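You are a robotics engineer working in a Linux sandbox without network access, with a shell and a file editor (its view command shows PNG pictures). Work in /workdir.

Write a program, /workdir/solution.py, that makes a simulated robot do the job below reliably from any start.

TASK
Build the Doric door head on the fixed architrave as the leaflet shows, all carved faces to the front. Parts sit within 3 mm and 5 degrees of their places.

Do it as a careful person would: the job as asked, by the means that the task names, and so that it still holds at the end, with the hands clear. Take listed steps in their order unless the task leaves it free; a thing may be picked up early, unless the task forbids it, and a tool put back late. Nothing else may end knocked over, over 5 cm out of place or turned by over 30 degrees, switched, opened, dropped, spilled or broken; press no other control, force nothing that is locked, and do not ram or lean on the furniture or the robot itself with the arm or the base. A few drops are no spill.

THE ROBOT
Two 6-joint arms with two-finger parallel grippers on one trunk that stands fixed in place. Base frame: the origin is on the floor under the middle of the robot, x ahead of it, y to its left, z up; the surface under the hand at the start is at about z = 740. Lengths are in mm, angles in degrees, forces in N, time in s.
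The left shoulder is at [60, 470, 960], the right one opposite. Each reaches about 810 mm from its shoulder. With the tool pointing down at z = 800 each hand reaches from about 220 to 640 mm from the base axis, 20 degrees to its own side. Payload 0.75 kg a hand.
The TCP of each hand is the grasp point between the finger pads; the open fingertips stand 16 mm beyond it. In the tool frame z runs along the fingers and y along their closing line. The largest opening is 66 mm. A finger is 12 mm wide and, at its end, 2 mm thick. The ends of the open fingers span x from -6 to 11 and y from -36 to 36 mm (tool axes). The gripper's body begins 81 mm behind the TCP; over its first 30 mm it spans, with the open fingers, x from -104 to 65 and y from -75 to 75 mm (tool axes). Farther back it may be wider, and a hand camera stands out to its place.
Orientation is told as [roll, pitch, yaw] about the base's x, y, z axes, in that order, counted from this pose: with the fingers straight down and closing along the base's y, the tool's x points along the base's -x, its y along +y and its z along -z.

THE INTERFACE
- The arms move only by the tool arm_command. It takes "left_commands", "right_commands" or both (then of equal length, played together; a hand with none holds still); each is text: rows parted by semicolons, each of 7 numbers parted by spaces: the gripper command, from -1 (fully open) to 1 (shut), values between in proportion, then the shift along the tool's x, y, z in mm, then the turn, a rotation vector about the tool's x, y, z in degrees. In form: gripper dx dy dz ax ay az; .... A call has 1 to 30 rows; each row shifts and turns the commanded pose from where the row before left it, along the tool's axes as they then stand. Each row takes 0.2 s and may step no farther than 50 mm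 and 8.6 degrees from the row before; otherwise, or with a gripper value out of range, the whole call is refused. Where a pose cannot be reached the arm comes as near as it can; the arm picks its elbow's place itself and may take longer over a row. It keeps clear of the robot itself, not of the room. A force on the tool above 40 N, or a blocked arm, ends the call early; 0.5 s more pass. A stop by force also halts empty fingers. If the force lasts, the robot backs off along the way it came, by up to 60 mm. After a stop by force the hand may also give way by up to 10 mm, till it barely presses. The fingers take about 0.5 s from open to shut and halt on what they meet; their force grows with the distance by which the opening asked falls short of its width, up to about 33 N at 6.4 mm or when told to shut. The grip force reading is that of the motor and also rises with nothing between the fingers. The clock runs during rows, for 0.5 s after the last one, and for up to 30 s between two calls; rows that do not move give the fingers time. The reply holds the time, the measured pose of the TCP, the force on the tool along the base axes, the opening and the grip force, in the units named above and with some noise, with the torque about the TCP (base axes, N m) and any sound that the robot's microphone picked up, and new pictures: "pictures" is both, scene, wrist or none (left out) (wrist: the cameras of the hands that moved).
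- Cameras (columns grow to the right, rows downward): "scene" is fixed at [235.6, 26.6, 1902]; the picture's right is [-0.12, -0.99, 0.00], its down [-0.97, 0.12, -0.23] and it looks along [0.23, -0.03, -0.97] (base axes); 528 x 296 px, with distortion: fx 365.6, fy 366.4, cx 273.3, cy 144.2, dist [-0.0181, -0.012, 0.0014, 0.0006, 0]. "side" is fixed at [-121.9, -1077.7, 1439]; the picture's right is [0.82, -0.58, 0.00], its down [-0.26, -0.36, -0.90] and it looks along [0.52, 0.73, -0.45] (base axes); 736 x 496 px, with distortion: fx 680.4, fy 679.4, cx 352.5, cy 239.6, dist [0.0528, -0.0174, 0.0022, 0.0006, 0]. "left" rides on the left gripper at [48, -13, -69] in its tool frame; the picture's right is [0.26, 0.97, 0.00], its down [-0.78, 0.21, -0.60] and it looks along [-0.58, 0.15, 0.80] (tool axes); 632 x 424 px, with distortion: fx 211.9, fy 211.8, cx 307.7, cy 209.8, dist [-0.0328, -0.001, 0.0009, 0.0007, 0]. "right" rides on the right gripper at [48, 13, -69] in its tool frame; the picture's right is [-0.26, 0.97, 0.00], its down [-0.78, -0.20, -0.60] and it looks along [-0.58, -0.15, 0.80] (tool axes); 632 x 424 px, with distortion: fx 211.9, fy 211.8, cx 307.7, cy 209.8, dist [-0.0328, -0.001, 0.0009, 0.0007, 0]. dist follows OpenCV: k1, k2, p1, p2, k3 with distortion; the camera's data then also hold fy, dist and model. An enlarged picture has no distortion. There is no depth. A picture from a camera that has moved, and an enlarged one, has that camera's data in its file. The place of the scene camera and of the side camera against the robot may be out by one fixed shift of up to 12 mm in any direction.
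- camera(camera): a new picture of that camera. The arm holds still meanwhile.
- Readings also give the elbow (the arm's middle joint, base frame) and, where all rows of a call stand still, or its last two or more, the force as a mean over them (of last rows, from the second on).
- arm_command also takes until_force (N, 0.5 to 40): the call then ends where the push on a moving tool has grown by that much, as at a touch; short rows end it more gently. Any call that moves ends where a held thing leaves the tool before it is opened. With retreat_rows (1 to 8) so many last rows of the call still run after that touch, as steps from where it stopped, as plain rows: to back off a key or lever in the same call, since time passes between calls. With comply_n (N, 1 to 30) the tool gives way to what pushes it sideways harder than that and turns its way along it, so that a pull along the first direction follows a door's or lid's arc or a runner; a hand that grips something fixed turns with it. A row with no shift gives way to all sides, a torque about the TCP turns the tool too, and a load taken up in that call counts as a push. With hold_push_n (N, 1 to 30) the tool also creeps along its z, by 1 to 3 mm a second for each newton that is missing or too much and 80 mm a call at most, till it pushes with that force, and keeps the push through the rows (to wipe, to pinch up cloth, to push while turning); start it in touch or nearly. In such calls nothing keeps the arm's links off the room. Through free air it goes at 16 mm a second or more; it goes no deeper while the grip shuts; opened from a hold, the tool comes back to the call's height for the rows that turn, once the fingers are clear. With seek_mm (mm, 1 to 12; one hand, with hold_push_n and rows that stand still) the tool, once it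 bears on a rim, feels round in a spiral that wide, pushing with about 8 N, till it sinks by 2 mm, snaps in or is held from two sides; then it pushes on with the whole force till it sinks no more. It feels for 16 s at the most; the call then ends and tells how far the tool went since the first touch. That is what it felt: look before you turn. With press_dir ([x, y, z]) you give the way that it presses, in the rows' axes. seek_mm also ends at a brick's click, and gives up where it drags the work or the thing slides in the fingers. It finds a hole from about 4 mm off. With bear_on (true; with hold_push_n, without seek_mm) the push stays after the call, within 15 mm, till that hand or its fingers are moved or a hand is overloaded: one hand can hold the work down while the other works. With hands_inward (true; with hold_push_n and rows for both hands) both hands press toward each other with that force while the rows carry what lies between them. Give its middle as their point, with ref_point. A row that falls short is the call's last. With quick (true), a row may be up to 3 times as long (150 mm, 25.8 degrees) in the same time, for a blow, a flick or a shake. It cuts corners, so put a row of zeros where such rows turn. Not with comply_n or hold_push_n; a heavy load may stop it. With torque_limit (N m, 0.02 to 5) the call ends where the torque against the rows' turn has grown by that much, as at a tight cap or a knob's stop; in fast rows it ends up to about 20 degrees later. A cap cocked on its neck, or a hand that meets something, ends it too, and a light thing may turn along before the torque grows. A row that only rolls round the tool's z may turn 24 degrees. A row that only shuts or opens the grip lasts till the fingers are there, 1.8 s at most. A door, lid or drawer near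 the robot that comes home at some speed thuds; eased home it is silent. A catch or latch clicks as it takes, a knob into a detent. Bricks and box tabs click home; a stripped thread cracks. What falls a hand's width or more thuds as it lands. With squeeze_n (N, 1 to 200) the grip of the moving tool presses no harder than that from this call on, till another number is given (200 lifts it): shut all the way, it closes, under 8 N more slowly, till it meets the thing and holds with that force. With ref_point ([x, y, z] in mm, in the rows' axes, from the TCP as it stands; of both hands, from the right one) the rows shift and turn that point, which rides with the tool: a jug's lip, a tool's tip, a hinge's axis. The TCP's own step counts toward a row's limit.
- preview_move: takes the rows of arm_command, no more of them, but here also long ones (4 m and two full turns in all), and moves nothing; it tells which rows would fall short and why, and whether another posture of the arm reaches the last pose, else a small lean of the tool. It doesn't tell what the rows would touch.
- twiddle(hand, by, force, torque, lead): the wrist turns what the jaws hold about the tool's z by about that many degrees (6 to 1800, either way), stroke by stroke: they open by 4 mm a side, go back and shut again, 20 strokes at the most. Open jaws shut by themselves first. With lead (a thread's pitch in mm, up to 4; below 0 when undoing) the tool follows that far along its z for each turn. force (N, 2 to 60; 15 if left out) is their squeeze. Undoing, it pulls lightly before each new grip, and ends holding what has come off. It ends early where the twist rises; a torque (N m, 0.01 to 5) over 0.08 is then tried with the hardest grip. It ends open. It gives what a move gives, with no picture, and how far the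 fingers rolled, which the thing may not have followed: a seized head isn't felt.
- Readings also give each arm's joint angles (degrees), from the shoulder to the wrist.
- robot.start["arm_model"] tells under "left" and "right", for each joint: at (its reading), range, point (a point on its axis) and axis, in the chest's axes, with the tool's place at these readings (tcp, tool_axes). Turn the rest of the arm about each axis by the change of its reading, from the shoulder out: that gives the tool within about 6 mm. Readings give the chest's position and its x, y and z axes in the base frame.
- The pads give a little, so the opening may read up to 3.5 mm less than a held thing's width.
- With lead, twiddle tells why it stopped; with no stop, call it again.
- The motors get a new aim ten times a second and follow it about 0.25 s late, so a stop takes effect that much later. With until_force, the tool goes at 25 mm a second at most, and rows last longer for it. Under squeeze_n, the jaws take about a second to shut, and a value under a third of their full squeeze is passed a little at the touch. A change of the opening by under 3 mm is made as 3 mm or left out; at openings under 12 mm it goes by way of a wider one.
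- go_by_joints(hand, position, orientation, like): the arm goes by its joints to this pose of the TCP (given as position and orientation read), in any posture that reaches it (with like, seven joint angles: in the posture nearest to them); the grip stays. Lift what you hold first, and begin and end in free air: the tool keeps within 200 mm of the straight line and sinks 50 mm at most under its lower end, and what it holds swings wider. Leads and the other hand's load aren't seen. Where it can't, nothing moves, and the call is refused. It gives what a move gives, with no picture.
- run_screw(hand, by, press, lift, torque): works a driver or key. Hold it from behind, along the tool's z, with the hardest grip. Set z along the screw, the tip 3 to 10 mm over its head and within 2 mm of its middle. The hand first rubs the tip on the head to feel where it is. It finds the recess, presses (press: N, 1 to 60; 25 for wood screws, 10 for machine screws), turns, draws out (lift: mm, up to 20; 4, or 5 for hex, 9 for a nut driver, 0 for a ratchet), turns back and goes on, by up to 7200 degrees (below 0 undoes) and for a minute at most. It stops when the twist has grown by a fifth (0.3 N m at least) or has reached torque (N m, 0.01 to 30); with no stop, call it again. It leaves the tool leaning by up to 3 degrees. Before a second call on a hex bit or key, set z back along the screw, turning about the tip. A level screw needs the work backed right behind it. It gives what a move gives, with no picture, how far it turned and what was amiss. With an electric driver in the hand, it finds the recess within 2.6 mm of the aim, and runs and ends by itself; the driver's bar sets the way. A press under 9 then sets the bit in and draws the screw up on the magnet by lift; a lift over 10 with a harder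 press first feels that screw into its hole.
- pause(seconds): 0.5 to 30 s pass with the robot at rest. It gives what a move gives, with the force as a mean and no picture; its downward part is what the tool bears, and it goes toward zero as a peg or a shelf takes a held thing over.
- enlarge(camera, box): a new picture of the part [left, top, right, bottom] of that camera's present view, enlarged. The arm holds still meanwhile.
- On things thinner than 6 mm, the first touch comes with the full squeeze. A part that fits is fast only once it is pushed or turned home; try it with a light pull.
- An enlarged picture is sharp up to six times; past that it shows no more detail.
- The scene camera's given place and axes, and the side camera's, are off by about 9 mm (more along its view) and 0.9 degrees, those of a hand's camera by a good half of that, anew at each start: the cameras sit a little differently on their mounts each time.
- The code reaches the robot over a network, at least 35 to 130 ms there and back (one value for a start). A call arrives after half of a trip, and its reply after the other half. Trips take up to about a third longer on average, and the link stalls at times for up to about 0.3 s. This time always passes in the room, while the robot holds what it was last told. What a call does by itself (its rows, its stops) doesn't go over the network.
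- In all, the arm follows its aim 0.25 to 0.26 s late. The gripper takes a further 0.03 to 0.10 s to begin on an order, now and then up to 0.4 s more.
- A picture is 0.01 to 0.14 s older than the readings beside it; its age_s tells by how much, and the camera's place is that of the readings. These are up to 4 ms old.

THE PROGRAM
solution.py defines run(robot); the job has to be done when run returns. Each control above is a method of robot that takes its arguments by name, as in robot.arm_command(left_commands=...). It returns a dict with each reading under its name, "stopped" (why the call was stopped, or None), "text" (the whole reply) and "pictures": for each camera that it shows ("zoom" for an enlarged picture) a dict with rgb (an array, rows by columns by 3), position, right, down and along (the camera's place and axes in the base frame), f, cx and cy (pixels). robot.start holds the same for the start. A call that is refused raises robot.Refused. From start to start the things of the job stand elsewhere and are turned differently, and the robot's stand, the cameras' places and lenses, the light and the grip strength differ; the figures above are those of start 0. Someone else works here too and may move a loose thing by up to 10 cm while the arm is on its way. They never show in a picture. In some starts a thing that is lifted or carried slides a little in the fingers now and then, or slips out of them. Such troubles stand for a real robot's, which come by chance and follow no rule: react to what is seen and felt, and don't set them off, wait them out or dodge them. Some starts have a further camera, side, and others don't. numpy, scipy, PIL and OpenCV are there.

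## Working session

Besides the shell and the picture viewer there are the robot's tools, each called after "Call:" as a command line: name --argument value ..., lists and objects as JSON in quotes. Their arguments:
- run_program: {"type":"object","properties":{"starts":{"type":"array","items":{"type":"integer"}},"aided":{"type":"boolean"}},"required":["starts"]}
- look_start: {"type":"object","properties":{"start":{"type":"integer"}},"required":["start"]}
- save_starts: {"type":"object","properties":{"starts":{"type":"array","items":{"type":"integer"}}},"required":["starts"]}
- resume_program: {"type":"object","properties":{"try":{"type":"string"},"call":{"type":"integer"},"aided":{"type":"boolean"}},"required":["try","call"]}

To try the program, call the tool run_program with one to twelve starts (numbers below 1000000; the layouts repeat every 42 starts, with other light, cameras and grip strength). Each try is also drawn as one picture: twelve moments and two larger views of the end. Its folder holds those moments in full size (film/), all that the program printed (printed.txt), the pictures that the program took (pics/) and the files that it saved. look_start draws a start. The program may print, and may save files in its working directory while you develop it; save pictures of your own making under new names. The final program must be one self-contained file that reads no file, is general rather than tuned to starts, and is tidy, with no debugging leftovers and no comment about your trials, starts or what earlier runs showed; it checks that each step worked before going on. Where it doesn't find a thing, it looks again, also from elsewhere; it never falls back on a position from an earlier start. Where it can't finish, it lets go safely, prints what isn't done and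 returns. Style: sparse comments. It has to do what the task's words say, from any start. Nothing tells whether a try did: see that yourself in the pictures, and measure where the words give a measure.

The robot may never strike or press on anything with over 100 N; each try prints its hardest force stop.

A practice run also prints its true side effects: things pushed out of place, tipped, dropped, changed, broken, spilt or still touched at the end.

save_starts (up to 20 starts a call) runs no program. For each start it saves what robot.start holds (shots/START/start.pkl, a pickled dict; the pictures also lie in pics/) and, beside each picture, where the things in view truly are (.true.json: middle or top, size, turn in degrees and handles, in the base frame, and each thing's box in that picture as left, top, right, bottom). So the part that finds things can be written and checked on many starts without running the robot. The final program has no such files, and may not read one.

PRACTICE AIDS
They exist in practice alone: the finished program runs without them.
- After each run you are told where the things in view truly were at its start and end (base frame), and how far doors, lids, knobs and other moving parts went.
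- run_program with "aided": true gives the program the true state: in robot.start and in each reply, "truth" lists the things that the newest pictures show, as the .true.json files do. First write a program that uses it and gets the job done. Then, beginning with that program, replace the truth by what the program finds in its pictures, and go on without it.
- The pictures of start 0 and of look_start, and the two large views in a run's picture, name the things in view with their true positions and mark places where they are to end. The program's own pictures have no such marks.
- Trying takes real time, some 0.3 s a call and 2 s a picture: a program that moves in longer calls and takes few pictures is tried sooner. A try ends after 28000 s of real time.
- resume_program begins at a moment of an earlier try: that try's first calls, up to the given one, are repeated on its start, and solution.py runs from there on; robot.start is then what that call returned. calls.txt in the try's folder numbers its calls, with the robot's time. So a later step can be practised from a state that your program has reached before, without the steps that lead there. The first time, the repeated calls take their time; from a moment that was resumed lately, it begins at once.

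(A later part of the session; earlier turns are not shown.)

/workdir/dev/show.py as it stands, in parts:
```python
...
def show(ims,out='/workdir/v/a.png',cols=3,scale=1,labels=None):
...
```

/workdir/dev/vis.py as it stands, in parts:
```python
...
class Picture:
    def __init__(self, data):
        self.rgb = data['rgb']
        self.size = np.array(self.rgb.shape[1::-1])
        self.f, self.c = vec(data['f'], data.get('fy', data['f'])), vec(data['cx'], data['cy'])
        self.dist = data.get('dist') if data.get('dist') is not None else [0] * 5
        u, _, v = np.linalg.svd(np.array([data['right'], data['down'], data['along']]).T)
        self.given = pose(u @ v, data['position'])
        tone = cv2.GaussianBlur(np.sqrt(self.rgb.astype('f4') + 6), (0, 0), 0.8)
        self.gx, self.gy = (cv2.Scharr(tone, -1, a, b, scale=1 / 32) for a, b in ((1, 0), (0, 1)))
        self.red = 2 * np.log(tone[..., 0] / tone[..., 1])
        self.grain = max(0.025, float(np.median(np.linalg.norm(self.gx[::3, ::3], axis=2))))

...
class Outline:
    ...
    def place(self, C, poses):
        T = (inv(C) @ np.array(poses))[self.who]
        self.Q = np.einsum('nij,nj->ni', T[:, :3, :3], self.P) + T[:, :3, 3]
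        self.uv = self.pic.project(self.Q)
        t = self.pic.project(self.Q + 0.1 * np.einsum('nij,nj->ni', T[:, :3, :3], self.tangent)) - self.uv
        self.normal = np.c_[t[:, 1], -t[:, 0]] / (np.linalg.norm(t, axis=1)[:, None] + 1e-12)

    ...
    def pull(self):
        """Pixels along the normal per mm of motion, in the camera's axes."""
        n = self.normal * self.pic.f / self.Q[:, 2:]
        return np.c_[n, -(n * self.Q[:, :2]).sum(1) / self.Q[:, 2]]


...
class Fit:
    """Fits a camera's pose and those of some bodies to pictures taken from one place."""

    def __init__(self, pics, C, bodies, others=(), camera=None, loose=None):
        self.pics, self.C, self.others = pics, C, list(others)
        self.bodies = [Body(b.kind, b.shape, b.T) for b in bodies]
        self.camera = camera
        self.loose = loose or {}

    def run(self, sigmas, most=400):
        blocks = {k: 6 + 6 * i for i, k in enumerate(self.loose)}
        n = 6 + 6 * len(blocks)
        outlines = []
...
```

View /workdir/v/a.png

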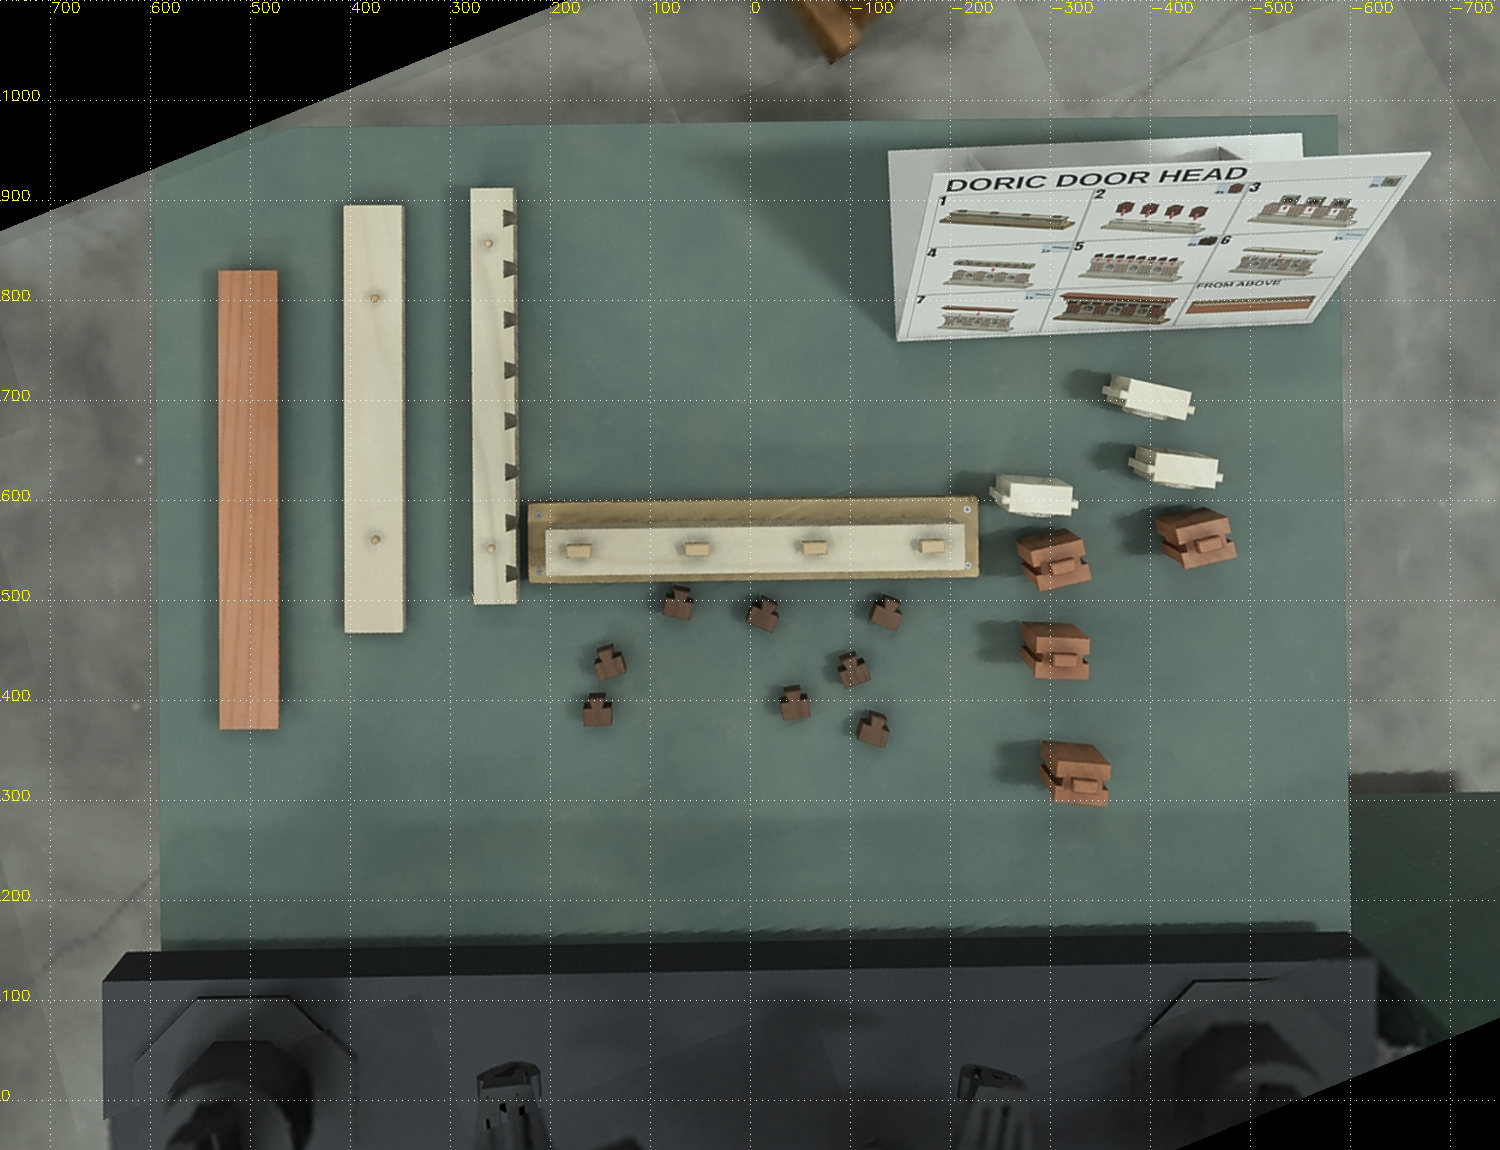

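```bash
cd /workdir; cat > src/geometry.py <<'EOF'
from itertools import product

import cv2
import numpy as np
from scipy.spatial import ConvexHull, cKDTree

RAD = np.pi / 180
DOWN = np.diag([-1.0, 1.0, -1.0])
UP = np.array([0.0, 0.0, 1.0])
TABLE_Z = 740.0


# ---------------------------------------------------------------- poses (4 x 4, mm and degrees)

def vec(*a):
    return np.array(a, float)


def norm(v, axis=-1):
    return np.linalg.norm(v, axis=axis)


def unit(v):
    return v / norm(v)[..., None]


def rot(v):
    return cv2.Rodrigues(np.asarray(v, float) * RAD)[0]


def rotvec(R):
    v = vec(R[2, 1] - R[1, 2], R[0, 2] - R[2, 0], R[1, 0] - R[0, 1]) / 2
    sin, cos = norm(v), (np.trace(R) - 1) / 2
    if cos < -0.999:
        return cv2.Rodrigues(np.ascontiguousarray(R))[0].ravel() / RAD
    return v * np.arctan2(sin, cos) / RAD / max(sin, 1e-12)


def rx(deg):
    return rot((deg, 0, 0))


def ry(deg):
    return rot((0, deg, 0))


def rz(deg):
    return rot((0, 0, deg))


def pose(R=None, p=(0, 0, 0)):
    T = np.eye(4)
    if R is not None:
        T[:3, :3] = R
    T[:3, 3] = p
    return T


def at(x=0.0, y=0.0, z=0.0):
    return pose(None, (x, y, z))


def inv(T):
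    return pose(T[:3, :3].T, -T[:3, :3].T @ T[:3, 3])


def apply(T, P):
    return P @ T[:3, :3].T + T[:3, 3]


def raised(T, by):
    return at(z=by) @ T


def apart(A, B):
    return norm(A[:3, 3] - B[:3, 3]), norm(rotvec(A[:3, :3].T @ B[:3, :3]))


def blend(A, B, s):
    return pose(A[:3, :3] @ rot(s * rotvec(A[:3, :3].T @ B[:3, :3])), (1 - s) * A[:3, 3] + s * B[:3, 3])


def nudge(T, d, about):
    """T shifted by d[:3] and turned by d[3:] about a point."""
    R = rot(d[3:])
    return pose(R @ T[:3, :3], about + R @ (T[:3, 3] - about) + d[:3])


def offset(T, T0, about):
    """The nudge that takes T0 to T."""
    D = T @ inv(T0)
    return np.r_[apply(D, about) - about, rotvec(D[:3, :3])]


def spread(mm, deg):
    return np.diag(np.r_[np.broadcast_to(mm, 3), np.broadcast_to(deg, 3)] ** 2.0)


class Chain:
    """An arm's joints: azimuth, shoulder, elbow, forearm roll, wrist pitch, wrist roll."""
    UPPER, FORE, HAND, CRANK = 305.94, 300.0, 199.7, 11.31
    LOW = vec(-115, -90, 30, -150, 14, -165)
    HIGH = vec(115, 66, 160, 150, 118, 165)
    FLANGE = np.array([[0, 0, 1.0], [0, 1, 0], [-1, 0, 0]])

    def __init__(self, shoulder):
        self.shoulder = shoulder

    def frames(self, q):
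        R1 = rz(q[0])
        elbow = self.shoulder + R1 @ ry(q[1] + self.CRANK)[:, 2] * self.UPPER
        R3 = R1 @ ry(q[1] + q[2] - 90)
        wrist = elbow + R3[:, 0] * self.FORE
        R4 = R3 @ rx(q[3])
        R5 = R4 @ ry(q[4])
        T = pose(R5 @ rx(q[5]) @ self.FLANGE, wrist + R5[:, 0] * self.HAND)
        axes = np.array([UP, R1[:, 1], R1[:, 1], R3[:, 0], R4[:, 1], R5[:, 0]])
        return T, np.array([self.shoulder, self.shoulder, elbow, wrist, wrist, wrist]), axes

    def tool(self, q):
        return self.frames(q)[0]

    def jacobian(self, q, about):
        _, points, axes = self.frames(q)
        return np.vstack([np.cross(axes, about - points).T * RAD, axes.T])

    def joints(self, T):
        w = T[:3, 3] - T[:3, 2] * self.HAND - self.shoulder
        azimuth = np.arctan2(w[1], w[0]) / RAD
        bend = np.arccos(np.clip((w @ w - self.UPPER ** 2 - self.FORE ** 2) / (2 * self.UPPER * self.FORE), -1, 1))
        lean = np.arctan2(np.hypot(w[0], w[1]), w[2])
        lean -= np.arctan2(self.FORE * np.sin(bend), self.UPPER + self.FORE * np.cos(bend))
        M = (rz(azimuth) @ ry((lean + bend) / RAD - 90)).T @ T[:3, :3] @ self.FLANGE.T
        hand = vec(np.arctan2(M[1, 0], -M[2, 0]), np.arccos(np.clip(M[0, 0], -1, 1)), np.arctan2(M[0, 1], M[0, 2]))
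        return np.r_[azimuth, lean / RAD - self.CRANK, bend / RAD + self.CRANK, hand / RAD]

    def allows(self, q):
        return bool(((q > self.LOW) & (q < self.HIGH)).all())
EOF
cat > src/shapes.py <<'EOF'
from geometry import *


# ---------------------------------------------------------------- part models (x across, front towards -y, z up)

TABLE, CREAM, TAN, BRICK, WALNUT, PAPER, ROBOT, UNKNOWN = range(8)
REDNESS = vec(0.0, 0.22, 0.34, 0.6, 0.5, 0.17, 0.0, 0.0)


def inset(poly, by):
    d = unit(np.roll(poly, -1, 0) - poly)
    n = np.c_[-d[:, 1], d[:, 0]]
    n *= np.sign((n * (poly.mean(0) - poly)).sum())
    m = np.roll(n, 1, 0)
    return poly + by * (n + m) / (1 + (n * m).sum(1))[:, None]


def prism(poly, z0, z1, top=0.0, foot=0.0):
    poly = np.array(poly, float)
    rings = [(poly, z0 + foot), (poly, z1 - top)] + [(inset(poly, c), z) for c, z in ((foot, z0), (top, z1)) if c]
    return np.vstack([np.c_[ring, np.full(len(ring), z)] for ring, z in rings])


def box(x0, x1, y0, y1, z0, z1, top=0.0, foot=0.0):
    return prism([(x0, y0), (x1, y0), (x1, y1), (x0, y1)], z0, z1, top, foot)


def circle(x, y, r, n=12):
    a = np.arange(n) * 2 * np.pi / n
    return np.c_[x + r * np.cos(a), y + r * np.sin(a)]


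def hull2(points):
    return cv2.convexHull(np.round(points).astype('i4'))


class Shape:
    """A union of convex pieces, with points along its creases."""

    def __init__(self, *groups, edges=True):
        self.pieces = [np.array(v, float) for _, pieces in groups for v in pieces]
        self.stuff = [stuff for stuff, pieces in groups for _ in pieces]
        hulls = [ConvexHull(v) for v in self.pieces]
        self.planes = [h.equations[np.unique(h.equations.round(4), axis=0, return_index=True)[1]].astype('f4')
                       for h in hulls]
        self.corners = np.vstack(self.pieces)
        self.lo, self.hi = self.corners.min(0), self.corners.max(0)
        self.middle = (self.lo + self.hi) / 2
        if edges:
            self.trace(hulls)

    def depth(self, P):
        return np.min([(P @ p[:, :3].T + p[:, 3]).max(-1) for p in self.planes], 0)

    def trace(self, hulls):
        rows = []
        for h in hulls:
            for f, k in product(range(len(h.simplices)), range(3)):
                n1, n2 = h.equations[f, :3], h.equations[h.neighbors[f, k], :3]
                if h.neighbors[f, k] > f and n1 @ n2 < 0.9999:
                    a, b = h.points[np.delete(h.simplices[f], k)]
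                    length = norm(b - a)
                    s = np.arange(int(length / (0.6 if length < 100 else 1.5)) + 1)
                    rows.append(np.c_[a + np.outer((s + 0.5) / len(s), b - a),
                                      np.tile([*unit(b - a), *n1, *n2, length / len(s)], (len(s), 1)),
                                      (s * 0.618034 + 0.37 * len(rows)) % 1])
        e = np.vstack(rows)
        u, v = e[:, 6:9], np.cross(e[:, 3:6], e[:, 6:9])
        solid = sum((self.depth(e[:, :3] + 0.1 * (np.cos(w) * u + np.sin(w) * v)) < 0).astype(int)
                    for w in (np.arange(24) + 0.5) * np.pi / 12)
        smooth = (u * e[:, 9:12]).sum(1) > 0.82
        keep = np.where(smooth, solid <= 12, (np.abs(solid - 12) > 1) & (solid < 23))
        self.P, self.tangent, self.face1, self.face2 = np.split(e[keep, :12], 4, 1)
        self.share, self.lot, self.smooth = e[keep, 12], e[keep, 13], smooth[keep]

    def cast(self, origin, rays, reach, stuff):
        """Shortens `reach` along each ray to its first hit, noting what was hit."""
        with np.errstate(divide='ignore', invalid='ignore'):
            a, b = (self.lo - origin) / rays, (self.hi - origin) / rays
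            near, far = np.minimum(a, b).max(1), np.maximum(a, b).min(1)
            some = np.flatnonzero((near <= far) & (far > 0) & (near < reach))
            if not len(some):
                return
            d, best, what = rays[some].astype('f4').T, reach[some], stuff[some]
            for p, m in zip(self.planes, self.stuff):
                slope = p[:, :3] @ d
                t = -(p[:, :3] @ origin + p[:, 3] + 0.02).astype('f4')[:, None] / slope
                near = np.where(slope < 0, t, -1e9).max(0)
                hit = (near < np.where(slope >= 0, t, 1e9).min(0)) & (near > 0) & (near < best)
                best[hit], what[hit] = near[hit], m
            reach[some], stuff[some] = best, what


FRIEZE_Z, FRIEZE_H, BAND_H, SLOT_Z, CORONA_H = 57.0, 65.7, 35.0, 12.5, 17.0
TENONS = (-171.0, -57.0, 57.0, 171.0)
SLOTS = tuple(50.0 * (i - 3.5) for i in range(8))


def tenon(x, z):
    return box(x - 12, x + 12, -6, 6, z, z + 12, 1.5)


def pins(x, y, z):
    return [prism(circle(s * x, y, 4), z, z + 9, 1.5) for s in (-1, 1)]


def architrave():
    regulae = [box(x - 26, x + 26, -22.5, -19.25, 48.3, 50.8) for x in TENONS]
    return Shape((TAN, [box(-225, 225, -40.2, 40, 0, 16.8, 0.8)] + [tenon(x, FRIEZE_Z) for x in TENONS]),
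                 (CREAM, [box(-199, 199, -19.25, 20, 16.8, 50.8), box(-204, 204, -25.1, 20, 50.8, FRIEZE_Z, 0.6)] + regulae))


def triglyph():
    h = FRIEZE_H
    bars = [prism([(a, -15.9), (a + 4.1, -20), (b - 4.1, -20), (b, -15.9)], 0, 56)
            for a, b in ((-26, -8.7), (-8.7, 8.7), (8.7, 26))]
    return Shape((BRICK, [box(-26, 26, 4.25, 20, 0, h), box(-19.65, 19.65, -4.25, 4.25, 0, h),
                          box(-26, 26, -15.9, -4.25, 0, h), box(-26, 26, -20, -15.9, 56, h), tenon(0, h)] + bars))


def panel():
    rosette = np.vstack([np.insert(circle(0, 32.5, r, 20), 1, y, 1) for r, y in ((22.4, -11), (19.8, -15.9))])
    tongues = [box(a, b, -3.95, 3.95, 0, 65, 0.8, 0.8) for a, b in ((-36.9, -29), (29, 36.9))]
    return Shape((CREAM, [box(-30.55, 30.55, -11, 17.1, 0, 65, 0.8, 0.8), rosette] + tongues))


def band():
    pieces = [box(-205, 205, -11, 21, 0, BAND_H), box(-205, 205, -21, -11, 0, SLOT_Z)]
    for a, b in zip((None,) + SLOTS, SLOTS + (None,)):
        left = [(-205, -11), (-205, -21)] if a is None else [(a + 9.05, -11), (a + 5.9, -21)]
        right = [(205, -21), (205, -11)] if b is None else [(b - 5.9, -21), (b - 9.05, -11)]
        pieces.append(prism(left + right, SLOT_Z, BAND_H))
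    return Shape((CREAM, pieces), (TAN, pins(150, 3, BAND_H)))


def dentil():
    tail = prism([(-5.2, -1), (5.2, -1), (8.55, 9.7), (-8.55, 9.7)], 0, 22.3, 0.8, 0.8)
    return Shape((WALNUT, [box(-14, 14, -17.8, 0, 0, 22.3, 0.8, 0.8), tail]))


def corona():
    return Shape((CREAM, [box(-212.5, 212.5, -29, 29, 0, CORONA_H, 0.8, 0.8)]), (TAN, pins(120, -4, CORONA_H)))


def crown():
    rings = [np.array([(x, y, z) for x in (e - 226.5, 226.5 - e) for y in (e - 28.5, 28.5)])
             for z, e in ((0, 13.5), (4, 13.2), (8, 12), (12, 9), (16, 3.5), (20, 0), (25, 0))]
    return Shape((BRICK, [np.vstack(rings[:2]), np.vstack(rings[1:3]), np.vstack(rings[2:])]))


def leaflet():
    card = [(x, y + t - 95, z) for x in (-210, 210) for y, z in ((0, 0), (153, 254)) for t in (0, 4)]
    return Shape((PAPER, [card, box(-210, 210, -95, 95, 0, 3)]))


SHAPES = {make.__name__: make() for make in (architrave, triglyph, panel, band, dentil, corona, crown, leaflet)}


class Body:
    def __init__(self, kind, T=None, shape=None):
        self.kind, self.T, self.shape = kind, T, shape or SHAPES[kind]
        self.seat = None

    @property
    def middle(self):
        return apply(self.T, self.shape.middle)

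    def moved(self, T):
        return Body(self.kind, T, self.shape)


def cast(bodies, origin, rays):
    reach, stuff = np.full(len(rays), 5000.0), np.full(len(rays), UNKNOWN)
    down = rays[:, 2] < -0.05
    t = (TABLE_Z - origin[2]) / rays[down, 2]
    x, y, _ = (origin + rays[down] * t[:, None]).T
    reach[down] = t + 40
    stuff[down] = np.where((x > 200) & (x < 950) & (np.abs(y) < 570), TABLE, UNKNOWN)
    for b in bodies:
        R = b.T[:3, :3]
        b.shape.cast((origin - b.T[:3, 3]) @ R, rays @ R, reach, stuff)
    return reach, stuff


def finger(s):
    blade = [(x, s * y, z) for x in (-5, 11) for y, z in ((-1, 18), (4, 18))]
    waist = [(x, s * y, -31) for x in (-26, 22) for y in (2, 20)]
    root = [(x, s * y, z) for x in (-30, 31) for y in (4, 29) for z in (-40, -56)]
    slide = box(-20, 22, min(4 * s, 29 * s), max(4 * s, 29 * s), -75, -50)
    return Shape((ROBOT, [blade + waist, waist + root, slide]), edges=False)


FINGERS = {s: finger(s) for s in (-1, 1)}


def fingers(tool, opening):
    return [Body('finger', tool @ at(y=s * opening / 2), shape) for s, shape in FINGERS.items()]
EOF
cat > src/vision.py <<'EOF'
from shapes import *


# ---------------------------------------------------------------- fitting the models to edges in pictures

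def sample(image, where):
    where = where.astype('f4')
    return cv2.remap(image, where[..., 0], where[..., 1], cv2.INTER_LINEAR, borderMode=cv2.BORDER_REPLICATE)


def camera_pose(data):
    u, _, v = np.linalg.svd(np.array([data['right'], data['down'], data['along']]).T)
    return pose(u @ v, data['position'])


class Picture:
    def __init__(self, data):
        self.rgb, self.given = data['rgb'], camera_pose(data)
        self.size = np.array(self.rgb.shape[1::-1])
        self.f, self.c = vec(data['f'], data.get('fy', data['f'])), vec(data['cx'], data['cy'])
        self.dist = np.zeros(5) if data.get('dist') is None else np.array(data['dist'], float)
        self.tone = cv2.GaussianBlur(np.sqrt(self.rgb.astype('f4') + 6), (0, 0), 0.8)
        self.gx, self.gy = (cv2.Scharr(self.tone, -1, a, b, scale=1 / 32) for a, b in ((1, 0), (0, 1)))
        self.red = 2 * np.log(self.tone[..., 0] / self.tone[..., 1])
        self.grain = max(0.025, float(np.median(norm(self.gx[::3, ::3]))))

    def project(self, Q):
        x, y = (Q[:, :2] / np.maximum(Q[:, 2:], 1.0)).T
        k1, k2, p1, p2, k3 = self.dist
        r = np.minimum(x * x + y * y, 1.3 * norm(self.c / self.f) ** 2)
        g = 1 + r * (k1 + r * (k2 + r * k3))
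        return np.c_[x * g + 2 * p1 * x * y + p2 * (r + 2 * x * x), y * g + p1 * (r + 2 * y * y) + 2 * p2 * x * y] * self.f + self.c

    def inside(self, uv, border=3):
        return ((uv > border) & (uv < self.size - 1 - border)).all(1)


class Outline:
    """The edge points of some bodies that a picture should show."""

    def __init__(self, pic, C, bodies, others, spacing=4.0, most=400):
        self.pic, eye, parts = pic, C[:3, 3], []
        for k, b in enumerate(bodies):
            s, M = b.shape, inv(C) @ b.T
            Q = apply(M, s.P)
            uv = pic.project(Q)
            step = norm(pic.project(Q + s.tangent @ M[:3, :3].T) - uv)
            view = s.P - inv(M)[:3, 3]
            rim = (view * s.face1).sum(1) * (view * s.face2).sum(1) < 0
            ok = (Q[:, 2] > 8) & pic.inside(uv) & (rim | ~s.smooth) & (step * Q[:, 2] > 0.15 * pic.f[0])
            share = step * s.share
            i = np.flatnonzero(ok & (s.lot < share / max(spacing, share[ok].sum() / (2.5 * most))))
            parts.append((np.full(len(i), k), s.P[i], s.tangent[i], apply(b.T, s.P[i]), s.tangent[i] @ b.T[:3, :3].T))
        who, P, tangent, X, t = (np.concatenate(c) for c in zip(*parts))
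        rays, everything = unit(X - eye), list(bodies) + list(others)
        ok = cast(everything, eye, rays)[0] > norm(X - eye) - 0.4
        aside = unit(np.cross(t[ok], rays[ok])) * 2.5 / pic.f[0]
        sides = cast(everything, eye, np.vstack([rays[ok] - aside, rays[ok] + aside]))[1].reshape(2, -1)
        clear = (sides != ROBOT).all(0)
        ok[ok], sides = clear, sides[:, clear]
        self.who, self.P, self.tangent = who[ok], P[ok], tangent[ok]
        self.known, self.step = (sides != UNKNOWN).all(0), REDNESS[sides[1]] - REDNESS[sides[0]]
        self.place(C, bodies)

    def place(self, C, bodies):
        T = (inv(C) @ np.array([b.T for b in bodies]))[self.who]
        self.Q = np.einsum('nij,nj->ni', T[:, :3, :3], self.P) + T[:, :3, 3]
        self.uv = self.pic.project(self.Q)
        t = self.pic.project(self.Q + 0.1 * np.einsum('nij,nj->ni', T[:, :3, :3], self.tangent)) - self.uv
        self.normal = np.c_[t[:, 1], -t[:, 0]] / (norm(t)[:, None] + 1e-12)

    def search(self, reach):
        """The best few picture edges across each point, and how well they suit it."""
        pic, n = self.pic, self.normal
        s = np.arange(-reach - 2, reach + 3)
        line = self.uv[:, None] + s[None, :, None] * n[:, None]
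        t = 1.5 * np.c_[-n[:, 1], n[:, 0]][:, None]
        gx, gy = (sum(sample(g, line + k * t) for k in (-1, 0, 1)) / 3 for g in (pic.gx, pic.gy))
        nx, ny = n[:, 0, None, None], n[:, 1, None, None]
        across, along, red = norm(gx * nx + gy * ny), norm(gy * nx - gx * ny), sample(pic.red, line)
        a, m, b = across[:, 1:-3], across[:, 2:-2], across[:, 3:-1]
        peak = (m >= a) & (m > b) & (m > 2 * along[:, 2:-2]) & (m > 2 * pic.grain)
        miss = (red[:, 4:] - red[:, :-4] - 0.85 * self.step[:, None]) / (0.11 + 0.3 * np.abs(self.step[:, None]))
        suits = np.where(self.known[:, None], 0.15 + 0.85 * np.exp(-0.5 * miss ** 2), 0.6)
        worth = peak * suits * m / (m + 5 * pic.grain)
        where = s[2:-2] + peak * 0.5 * (a - b) / np.minimum(a - 2 * m + b, -1e-9)
        top = np.argsort(-worth, 1)[:, :4]
        self.worth = np.take_along_axis(worth, top, 1)
        self.found = self.uv[:, None] + np.take_along_axis(where, top, 1)[..., None] * n[:, None]
        # parallel model edges close by compete for the same picture edge
        j = cKDTree(self.uv).query(self.uv, list(range(1, min(len(n), 12) + 1)))[1]
        to = self.uv[j] - self.uv[:, None]
        off = (to * n[:, None]).sum(2)
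        beside = (np.abs((n[j] * n[:, None]).sum(2)) > 0.985) & (norm(to) < 20)
        self.rivals = np.c_[np.where(beside & (off < -0.5), off, -99).max(1), np.where(beside & (off > 0.5), off, 99).min(1)]

    def match(self, sigma):
        """Each point's distance to its edge and that match's weight."""
        d = ((self.found - self.uv[:, None]) * self.normal[:, None]).sum(2)
        near = np.exp(-0.5 * (d / sigma) ** 2)
        rivals = np.exp(-0.5 * ((d[..., None] - self.rivals[:, None]) / sigma) ** 2).sum(2)
        p = self.worth * near
        own = p * near / (near + rivals + 1e-12)
        self.fit = p.max(1)
        return (own * d).sum(1) / (own.sum(1) + 1e-9), own.sum(1) / (p.sum(1) + 0.15)

    def pull(self):
        """Pixels along the normal per mm of motion, in the camera's axes."""
        n = self.normal * self.pic.f / self.Q[:, 2:]
        return np.c_[n, -(n * self.Q[:, :2]).sum(1) / self.Q[:, 2]]


class Fit:
    """Fits a camera's pose and those of some bodies to pictures taken from one place.

    `camera` and the values of `priors` are an expected pose and its covariance; bodies without one stay put.
    """

    def __init__(self, pics, C, camera, bodies, priors, others=(), sigmas=(2.5, 1.6, 1.0, 0.8), most=400):
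        self.C, self.bodies = C, [b.moved(b.T) for b in bodies]
        for turn, sigma in enumerate(sigmas):
            if turn in (0, len(sigmas) // 2):
                self.outlines = [Outline(p, self.C, self.bodies, others, 4.0, most) for p in pics]
                self.outlines = [o for o in self.outlines if len(o.who)]
            for o in self.outlines:
                o.search(int(2.5 * sigma + 2))
            for _ in range(4):
                self.improve(sigma, camera, [priors.get(b) for b in bodies])
        count, hits = np.zeros(len(bodies)), np.zeros(len(bodies))
        for o in self.outlines:
            o.match(0.9)
            count += np.bincount(o.who, minlength=len(bodies))
            hits += np.bincount(o.who, o.fit, len(bodies))
        self.score = hits.sum() / max(count.sum(), 1)
        self.T, self.count = {b: c.T for b, c in zip(bodies, self.bodies)}, dict(zip(bodies, count))
        self.scores = dict(zip(bodies, hits / np.maximum(count, 1)))

    def improve(self, sigma, camera, priors):
        free = [k for k, prior in enumerate(priors) if prior]
        poses = [self.C] + [self.bodies[k].T for k in free]
        middles = np.array([b.middle for b in self.bodies])
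        pivots = [self.C[:3, 3]] + [middles[k] for k in free]
        H, g = np.zeros((6 * len(poses),) * 2), np.zeros(6 * len(poses))
        for o in self.outlines:
            d, w = o.match(sigma)
            pull, X = o.pull() @ self.C[:3, :3].T, apply(self.C, o.Q)
            own = np.c_[pull, np.cross(X - middles[o.who], pull) * RAD]
            J = np.hstack([-np.c_[pull, np.cross(X - pivots[0], pull) * RAD]] + [own * (o.who == k)[:, None] for k in free])
            w = w / (2 * max(sigma, 1.0)) ** 2
            H += J.T @ (J * w[:, None])
            g += J.T @ (w * d)
        for i, (expected, cov) in enumerate([camera or (self.C, 1e-12 * np.eye(6))] + [priors[k] for k in free]):
            block, W = slice(6 * i, 6 * i + 6), np.linalg.inv(cov)
            H[block, block] += W
            g[block] -= W @ offset(poses[i], expected, pivots[i])
        self.cov = np.linalg.inv(H)
        poses = [nudge(T, d, about) for T, d, about in zip(poses, 1.2 * (self.cov @ g).reshape(-1, 6), pivots)]
        self.C = poses[0]
        for k, T in zip(free, poses[1:]):
            self.bodies[k].T = T
        for o in self.outlines:
            o.place(self.C, self.bodies)


def edge_maps(pic, blur, small):
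    """Per edge direction: how much of an edge, and of a step in redness, lies near each pixel."""
    xx, xy, yy = ((a * b).sum(2) for a, b in ((pic.gx, pic.gx), (pic.gx, pic.gy), (pic.gy, pic.gy)))
    red_x, red_y = (cv2.Sobel(pic.red, -1, a, b, scale=1 / 8) for a, b in ((1, 0), (0, 1)))
    maps = []
    for w in np.arange(8, dtype='f4') * np.float32(np.pi / 8):
        c, s = np.cos(w), np.sin(w)
        power = np.maximum(c * c * xx + 2 * c * s * xy + s * s * yy, 0)
        facing = np.square(np.square(power / (xx + yy + 1e-9)))
        both = np.dstack([facing * power / (power + (6 * pic.grain) ** 2), facing * (c * red_x + s * red_y)])
        both = cv2.resize(both, None, fx=1 / small, fy=1 / small, interpolation=cv2.INTER_AREA)
        edge, step = cv2.split(cv2.GaussianBlur(both, (0, 0), blur / small) * blur)
        maps.append(np.dstack([edge - cv2.blur(edge, (int(8 * blur / small) | 1,) * 2), np.clip(2.5 * step, -0.6, 0.6)]))
    return np.array(maps)


def rough_poses(pic, C, bodies, others, reach, rolls, backs, blur=3.0, keep=4):
    """Camera poses, panned by up to `reach` pixels, from which the bodies would look as pictured."""
    o = Outline(pic, C, bodies, others, 5.0, 120)
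    if len(o.who) < 12:
        return []
    small = 2
    maps = edge_maps(pic, blur, small)
    some = np.random.default_rng(0).permutation(len(o.who))[:450]
    angle = np.round(np.arctan2(o.normal[some, 1], o.normal[some, 0]) / np.pi * 8).astype(int) % 16
    step = (o.step * o.known)[some] * np.where(angle < 8, 1, -1)
    Q, uv = o.Q[some], o.uv[some]
    z = unit(np.median(Q, 0))
    x = unit(np.cross([0, 1, 0], z))
    axes = np.array([x, np.cross(z, x), z])
    slopes = [(pic.project(Q @ rot(0.1 * a).T) - uv) * 10 for a in axes] + [pic.project(Q + z) - uv]
    g = np.arange(-int(reach / blur), int(reach / blur) + 1) * blur / pic.f[0] / RAD
    pans = np.array([p for p in product(g, g) if np.hypot(*p) <= 1.05 * g[-1]])
    panned = (pans[:, :1, None] * slopes[0] + pans[:, 1:, None] * slopes[1]).astype('f4') / small
    h, w = maps.shape[1:3]
    found = []
    for roll, back in product(rolls, backs):
        u, v = (panned + ((uv + roll * slopes[2] + back * slopes[3] + 0.5) / small).astype('f4')).astype('i4').transpose(2, 0, 1)
        seen = (u >= 0) & (u < w) & (v >= 0) & (v < h)
        got = maps.reshape(-1, 2)[np.where(seen, (angle % 8 * h + v) * w + u, 0)]
        score = ((got[..., 0] + 3 * got[..., 1] * step) * seen).mean(1)
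        found += [(score[i], *pans[i], roll, back) for i in np.argsort(-score)[:40]]
    best = []
    for f in np.array(sorted(found, reverse=True)):
        if len(best) < keep and all(norm(f[1:3] - other[1:3]) * RAD * pic.f[0] > 2.2 * blur for other in best):
            best.append(f)
    return [C @ inv(pose(rot(f[1:4] @ axes), f[4] * z)) for f in best]
EOF
cat > src/arms.py <<'EOF'
from vision import *


# ---------------------------------------------------------------- the arms: calibration and control

class Setback(Exception):
    """A step didn't work; the state has to be looked at afresh."""


class Arm:
    """One arm. Its true tool pose is base * chain(readings + offsets), learnt from what its camera sees."""
    OPEN = 66.0
    # joint offsets, camera mount, base, and joint errors that hold only near one posture
    DOUBT = np.r_[1.2, 1.2, 1.2, 2, 2, 2.5, [4] * 3, [0.6] * 3, 20, 20, 3, 0.3, 0.3, 1, 0.05, 0.08, 0.1, 0.12, 0.12, 0.12]

    def __init__(self, name, start):
        self.name, self.side = name, 1 if name == 'left' else -1
        self.chain = Chain(vec(60, 470 * self.side, 960))
        self.x, self.cov = np.zeros(24), np.diag(self.DOUBT ** 2)
        self.friction = vec(0.17, 0.85, 0.36, 0.13, 0.17, 0.17)
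        self.opening, self.held, self.hold, self.known_aim = self.OPEN, None, None, False
        self.q = self.aim = None
        self.read(start)
        self.lens = inv(self.chain.tool(self.q)) @ camera_pose(start['pictures'][name])
        self.aim, self.bias, self.heading = self.q.copy(), np.zeros(6), np.zeros(6)

    def read(self, reply):
        roll, pitch, yaw = reply[self.name + '_orientation']
        q = self.chain.joints(pose(rz(yaw) @ ry(pitch) @ rx(roll) @ DOWN, reply[self.name + '_position']))
        if self.q is not None:
            self.forget(np.exp(-(np.abs(q - self.q).max() / 25) ** 2))
        self.q, self.gap, self.angles = q, reply[self.name + '_finger_gap'], reply[self.name + '_joint angles']

    def forget(self, keep):
        scale = np.r_[np.ones(18), np.full(6, keep)]
        self.x, self.cov = self.x * scale, self.cov * np.outer(scale, scale) + np.diag((1 - scale ** 2) * self.DOUBT ** 2)

    def base(self):
        return nudge(np.eye(4), self.x[12:18], self.chain.shoulder)

    def tool(self, q=None):
        return self.base() @ self.chain.tool((self.q if q is None else q) + self.x[:6] + self.x[18:])

    def joints(self, T):
        return self.chain.joints(inv(self.base()) @ T) - self.x[:6] - self.x[18:]

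    def mount(self):
        return nudge(self.lens, self.x[6:12], self.lens[:3, 3])

    def expect(self, q):
        """The camera's pose at these readings, its covariance and its slope against the calibration."""
        T = self.tool(q)
        C = T @ self.mount()
        J = self.chain.jacobian(q + self.x[:6], apply(inv(self.base()), C[:3, 3]))
        base = np.eye(6)
        base[:3, 3:] = np.cross(np.eye(3), C[:3, 3] - self.chain.shoulder).T * RAD
        H = np.hstack([J, np.kron(np.eye(2), T[:3, :3]), base, J])
        return C, H @ self.cov @ H.T + spread(0.15, 0.05), H

    def learn(self, q, seen, seen_cov):
        C, S, H = self.expect(q)
        gain = self.cov @ H.T @ np.linalg.inv(S)
        change = gain @ offset(seen, C, C[:3, 3])
        self.x = self.x + change
        self.cov = self.cov - gain @ (S - seen_cov) @ gain.T + np.diag((0.04 * change) ** 2 + (0.002 * self.DOUBT) ** 2)

    def sag(self, q):
        _, points, _ = self.chain.frames(q)
        elbow, wrist = norm((points[2:4] - points[0])[:, :2])
        return vec(0, -0.0013 * elbow - 0.0018 * wrist, 0, 0, 0, 0)

    def lead(self, path):
        """The aims that draw the joints along a path against their friction."""
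        aims, last = [], self.q.copy()
        for q in path:
            moves = np.abs(q - last) > 0.02
            self.heading = np.where(moves, np.sign(q - last), self.heading)
            last = np.where(moves, q, last)
            aims.append(q + self.bias + self.sag(q) + self.heading * self.friction)
        return aims

    def note_lag(self, before, heading):
        """Whatever a joint trails its aim by, beyond its friction, is put down to bias."""
        lag = self.aim - self.q - self.sag(self.q)
        error = (lag - self.bias) * self.heading - self.friction
        turned = (self.heading * heading < 0) & (np.abs(self.q - before) < 1.5)
        self.friction = np.clip(self.friction + turned * np.clip(0.3 * error, -0.06, 0.06), 0.04, vec(0.4, 1.3, 0.8, 0.4, 0.4, 0.4))
        self.bias = lag - self.heading * self.friction

    def correction(self, error, about, weights):
        """Joint changes for a small error; joints that would have to turn round are left out where they can be."""
        J, e = weights[:, None] * self.chain.jacobian(self.q, about), weights * error
        best = (e @ e, np.zeros(6))
        for used in product((0, 1), repeat=6):
            A = J * used
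            d = np.linalg.solve(A.T @ A + 0.3 * np.eye(6), A.T @ e)
            slop = (0.03 + 0.15 * self.friction * (d * self.heading < 0)) * norm(A, 0)
            cost = norm(A @ d - e) ** 2 + slop @ slop
            if cost < best[0]:
                best = (cost, d)
        return best[1]

    def rows(self, aims):
        rows, T = [], self.chain.tool(self.aim)
        for aim in aims:
            step = inv(T) @ self.chain.tool(aim)
            T = T @ step
            rows.append(' '.join('%.4f' % v for v in (1 - 2 * self.opening / self.OPEN, *step[:3, 3], *rotvec(step[:3, :3]))))
        return ';'.join(rows)


class Arms:
    def __init__(self, robot):
        self.robot = robot
        self.both = [Arm(name, robot.start) for name in ('left', 'right')]

    def read(self, reply):
        for arm in self.both:
            arm.read(reply)
            if arm.held:
                arm.held.T = arm.tool() @ arm.hold
        return reply

    def take_aim(self, arm):
        """Makes the robot's commanded pose a known one again; for free air only."""
        if not arm.known_aim:
            aim = arm.q + arm.sag(arm.q)
            T = arm.chain.tool(aim)
            R = T[:3, :3] @ DOWN
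            turns = vec(np.arctan2(R[2, 1], R[2, 2]), -np.arcsin(R[2, 0]), np.arctan2(R[1, 0], R[0, 0])) / RAD
            try:
                self.read(self.robot.go_by_joints(hand=arm.name, position=T[:3, 3].tolist(), orientation=turns.tolist(),
                                                  like=list(arm.angles)))
            except self.robot.Refused:
                return
            arm.aim, arm.bias, arm.heading, arm.known_aim = aim, np.zeros(6), np.zeros(6), True

    def send(self, aims, rest=1, **options):
        """Plays equally long lists of joint aims, cut into rows that the robot takes."""
        paths = {arm: [arm.aim] for arm in aims}
        for step in zip(*aims.values()):
            n = 1
            for (arm, path), aim in zip(paths.items(), step):
                mm, deg = apart(arm.chain.tool(path[-1]), arm.chain.tool(aim))
                n = max(n, int(max(mm / 44, deg / 7.8, np.abs(aim - path[-1]).max() / 12)) + 1)
            for path, aim in zip(paths.values(), step):
                path += list(np.linspace(path[-1], aim, n + 1)[1:])
        paths = {arm: path[1:] + path[-1:] * rest for arm, path in paths.items()}
        for i in range(0, max(map(len, paths.values())), 30):
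            rows = {arm.name + '_commands': arm.rows(path[i:i + 30]) for arm, path in paths.items()}
            reply = self.read(self.robot.arm_command(**rows, **options))
            for arm, path in paths.items():
                arm.aim = path[i:i + 30][-1]
            if reply['stopped']:
                for arm in paths:
                    arm.aim, arm.bias, arm.known_aim = arm.q + arm.sag(arm.q), np.zeros(6), False
                raise Setback('a move was stopped: %s' % reply['stopped'])

    def follow(self, paths, rest=1, free=True):
        """Follows joint paths; `free` tells that nothing is touched at the end."""
        before = {arm: (arm.q, arm.heading) for arm in paths}
        self.send({arm: arm.lead(path) for arm, path in paths.items()}, rest)
        if free:
            for arm in paths:
                arm.note_lag(*before[arm])

    def glide(self, goals, step=12.0, **options):
        """Moves the tools along straight lines."""
        n = max(int(max(mm / step, deg / 6)) + 1 for mm, deg in (apart(arm.tool(), T) for arm, T in goals.items()))
        self.follow({arm: [arm.joints(blend(arm.tool(), T, (i + 1) / n)) for i in range(n)] for arm, T in goals.items()}, **options)

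    def settle(self, goals, level, height, turn, points=None, tries=6):
        """Brings the tools to their goals within so many mm sideways and upwards and so many degrees."""
        weights = 1 / vec(level, level, height, turn, turn, turn)
        for attempt in range(tries + 1):
            paths = {}
            for arm, T in goals.items():
                about = apply(arm.tool(), points[arm] if points else np.zeros(3))
                error = offset(T, arm.tool(), about)
                if norm(error[:2]) > level or abs(error[2]) > height or norm(error[3:]) > 1.5 * turn:
                    d = arm.correction(error, about, weights)
                    paths[arm] = [arm.q + d]
            if not paths or attempt == tries:
                return not paths
            self.follow(paths)

    def grip(self, openings, wait=2):
        for arm, mm in openings.items():
            arm.opening = float(np.clip(mm, 0, arm.OPEN))
        self.send({arm: [arm.aim] for arm in openings}, wait)
EOF
cat > src/overhead.py <<'EOF'
from arms import *


# ---------------------------------------------------------------- the view from above

FAR_X, LEFT_Y, DEPTH = 1040, 700, 900


def overhead(robot, fix):
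    """Enlarged scene pictures, stitched into a view straight down with one pixel to the millimetre."""
    data = robot.camera(camera='scene')['pictures']['scene']
    wide = Picture(data)
    C = fix @ wide.given
    x, y, height = C[:3, 3] - TABLE_Z * UP
    axes = np.array([[0, -1, 0], [-1, 0, 0], [0, 0, -1.0]])
    K = np.array([[height, 0, LEFT_Y - y], [0, height, FAR_X - x], [0, 0, 1]])
    spots = np.array(list(product(range(200, 961, 20), range(-580, 581, 20), (TABLE_Z, TABLE_Z + 80))))
    uv = wide.project(apply(inv(C), spots))
    uv = uv[wide.inside(uv, 0)]
    tile, first = wide.size / 4, uv.min(0)
    views = [data]
    for cell in np.unique((uv - first) // (0.93 * tile), axis=0):
        corner = np.clip(first + 0.93 * tile * cell - 2, 0, wide.size - tile).astype(int)
        views.append(robot.enlarge(camera='scene', box=[*corner.tolist(), *(corner + tile).astype(int).tolist()])['pictures']['zoom'])
    rgb = np.zeros((DEPTH, 2 * LEFT_Y, 3), np.uint8)
    for v in views:
        k = np.array([[v['f'], 0, v['cx']], [0, v.get('fy', v['f']), v['cy']], [0, 0, 1]])
        warp = K @ axes @ (fix @ camera_pose(v))[:3, :3] @ np.linalg.inv(k)
        cv2.warpPerspective(v['rgb'], warp, rgb.shape[1::-1], rgb, cv2.INTER_CUBIC, cv2.BORDER_TRANSPARENT)
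    return Picture(dict(rgb=rgb, f=height, cx=K[0, 2], cy=K[1, 2], position=C[:3, 3], right=axes[0], down=axes[1], along=axes[2]))
EOF
cat > dev/spy.py <<'EOF'
import sys,pickle,time;sys.path.insert(0,'/workdir/src');sys.path.insert(0,'/workdir/dev')
import numpy as np
np.set_printoptions(suppress=True,precision=2,linewidth=200)
class Spy:
    "records every call and reply"
    def __init__(s,robot,name='calls.pkl'):
        s.r=robot;s.start=robot.start;s.Refused=robot.Refused;s.f=open(name,'wb');s.n=0;s.t=0;s.real=0;pickle.dump(('start',{},robot.start),s.f)
    def __getattr__(s,k):
        def call(**a):
            t=time.time();r=getattr(s.r,k)(**a);s.real+=time.time()-t;s.n+=1;s.t=r.get('t',s.t);s.last=r;pickle.dump((k,a,r),s.f);s.f.flush();return r
        return call
def load(path):
    f=open(path,'rb');out=[]
    while True:
        try: out.append(pickle.load(f))
        except (EOFError,pickle.UnpicklingError): return out
class Replay:
    class Refused(Exception): pass
    def __init__(s,path): s.L=load(path);s.start=s.L[0][2];s.n=0;s.t=0;s.real=0
    def seek(s,k):
        while s.L[s.n+1][0]!=k: s.n+=1
    def __getattr__(s,k):
        def call(**a):
            s.n+=1;assert s.L[s.n][0]==k,(s.n,k,s.L[s.n][0]);return s.L[s.n][2]
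        return call
EOF
cat > solution.py <<'EOF'
import sys;sys.path.insert(0,'/workdir/dev')
from spy import *
from overhead import *
def run(robot):
    robot=Spy(robot);A=Arms(robot);f=open('log.txt','w')
    for a in A.both: A.take_aim(a)
    A.follow({a:list(np.linspace(a.q,vec(-a.side*80,-12,125,0,67,0),14)[1:]) for a in A.both})
    overhead(robot,np.eye(4))
    rng=np.random.default_rng(1)
    for a in A.both:
        for R,p in((rx(-35*a.side)@rz(90)@DOWN,[540,140*a.side,960]),(ry(-35)@DOWN,[560,100*a.side,940])):
            T=pose(R,p);A.follow({a:list(np.linspace(a.q,a.joints(raised(T,40)),18)[1:])});A.glide({a:T})
            for k in range(4):
                T=at(*rng.normal(size=2)*1.5,-2)@T;s=''
                for i in range(7):
                    ok=A.settle({a:T},.4,1.5,.4,tries=0);e=offset(T,a.tool(),a.tool()[:3,3]);s+=' | %.1f %.1f %.1f'%(norm(e[:2]),e[2],norm(e[3:]))
                    if ok: break
                    A.settle({a:T},.4,1.5,.4,tries=1)
                print(a.name,s,file=f)
            G=raised(T,-4);A.glide({a:G},step=2);e=offset(G,a.tool(),G[:3,3])
            G=raised(T,-20);A.glide({a:G},step=4);print('down',e,offset(G,a.tool(),G[:3,3]),a.friction,a.bias,file=f,flush=True)
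        A.follow({a:list(np.linspace(a.q,vec(-a.side*80,-12,125,0,67,0),18)[1:])})
    print(robot.n,robot.real)
EOF
python3 -c "
import sys,time;sys.path.insert(0,'src');t=time.time();import overhead;print(time.time()-t)"
```

```text
0.6561758518218994
```

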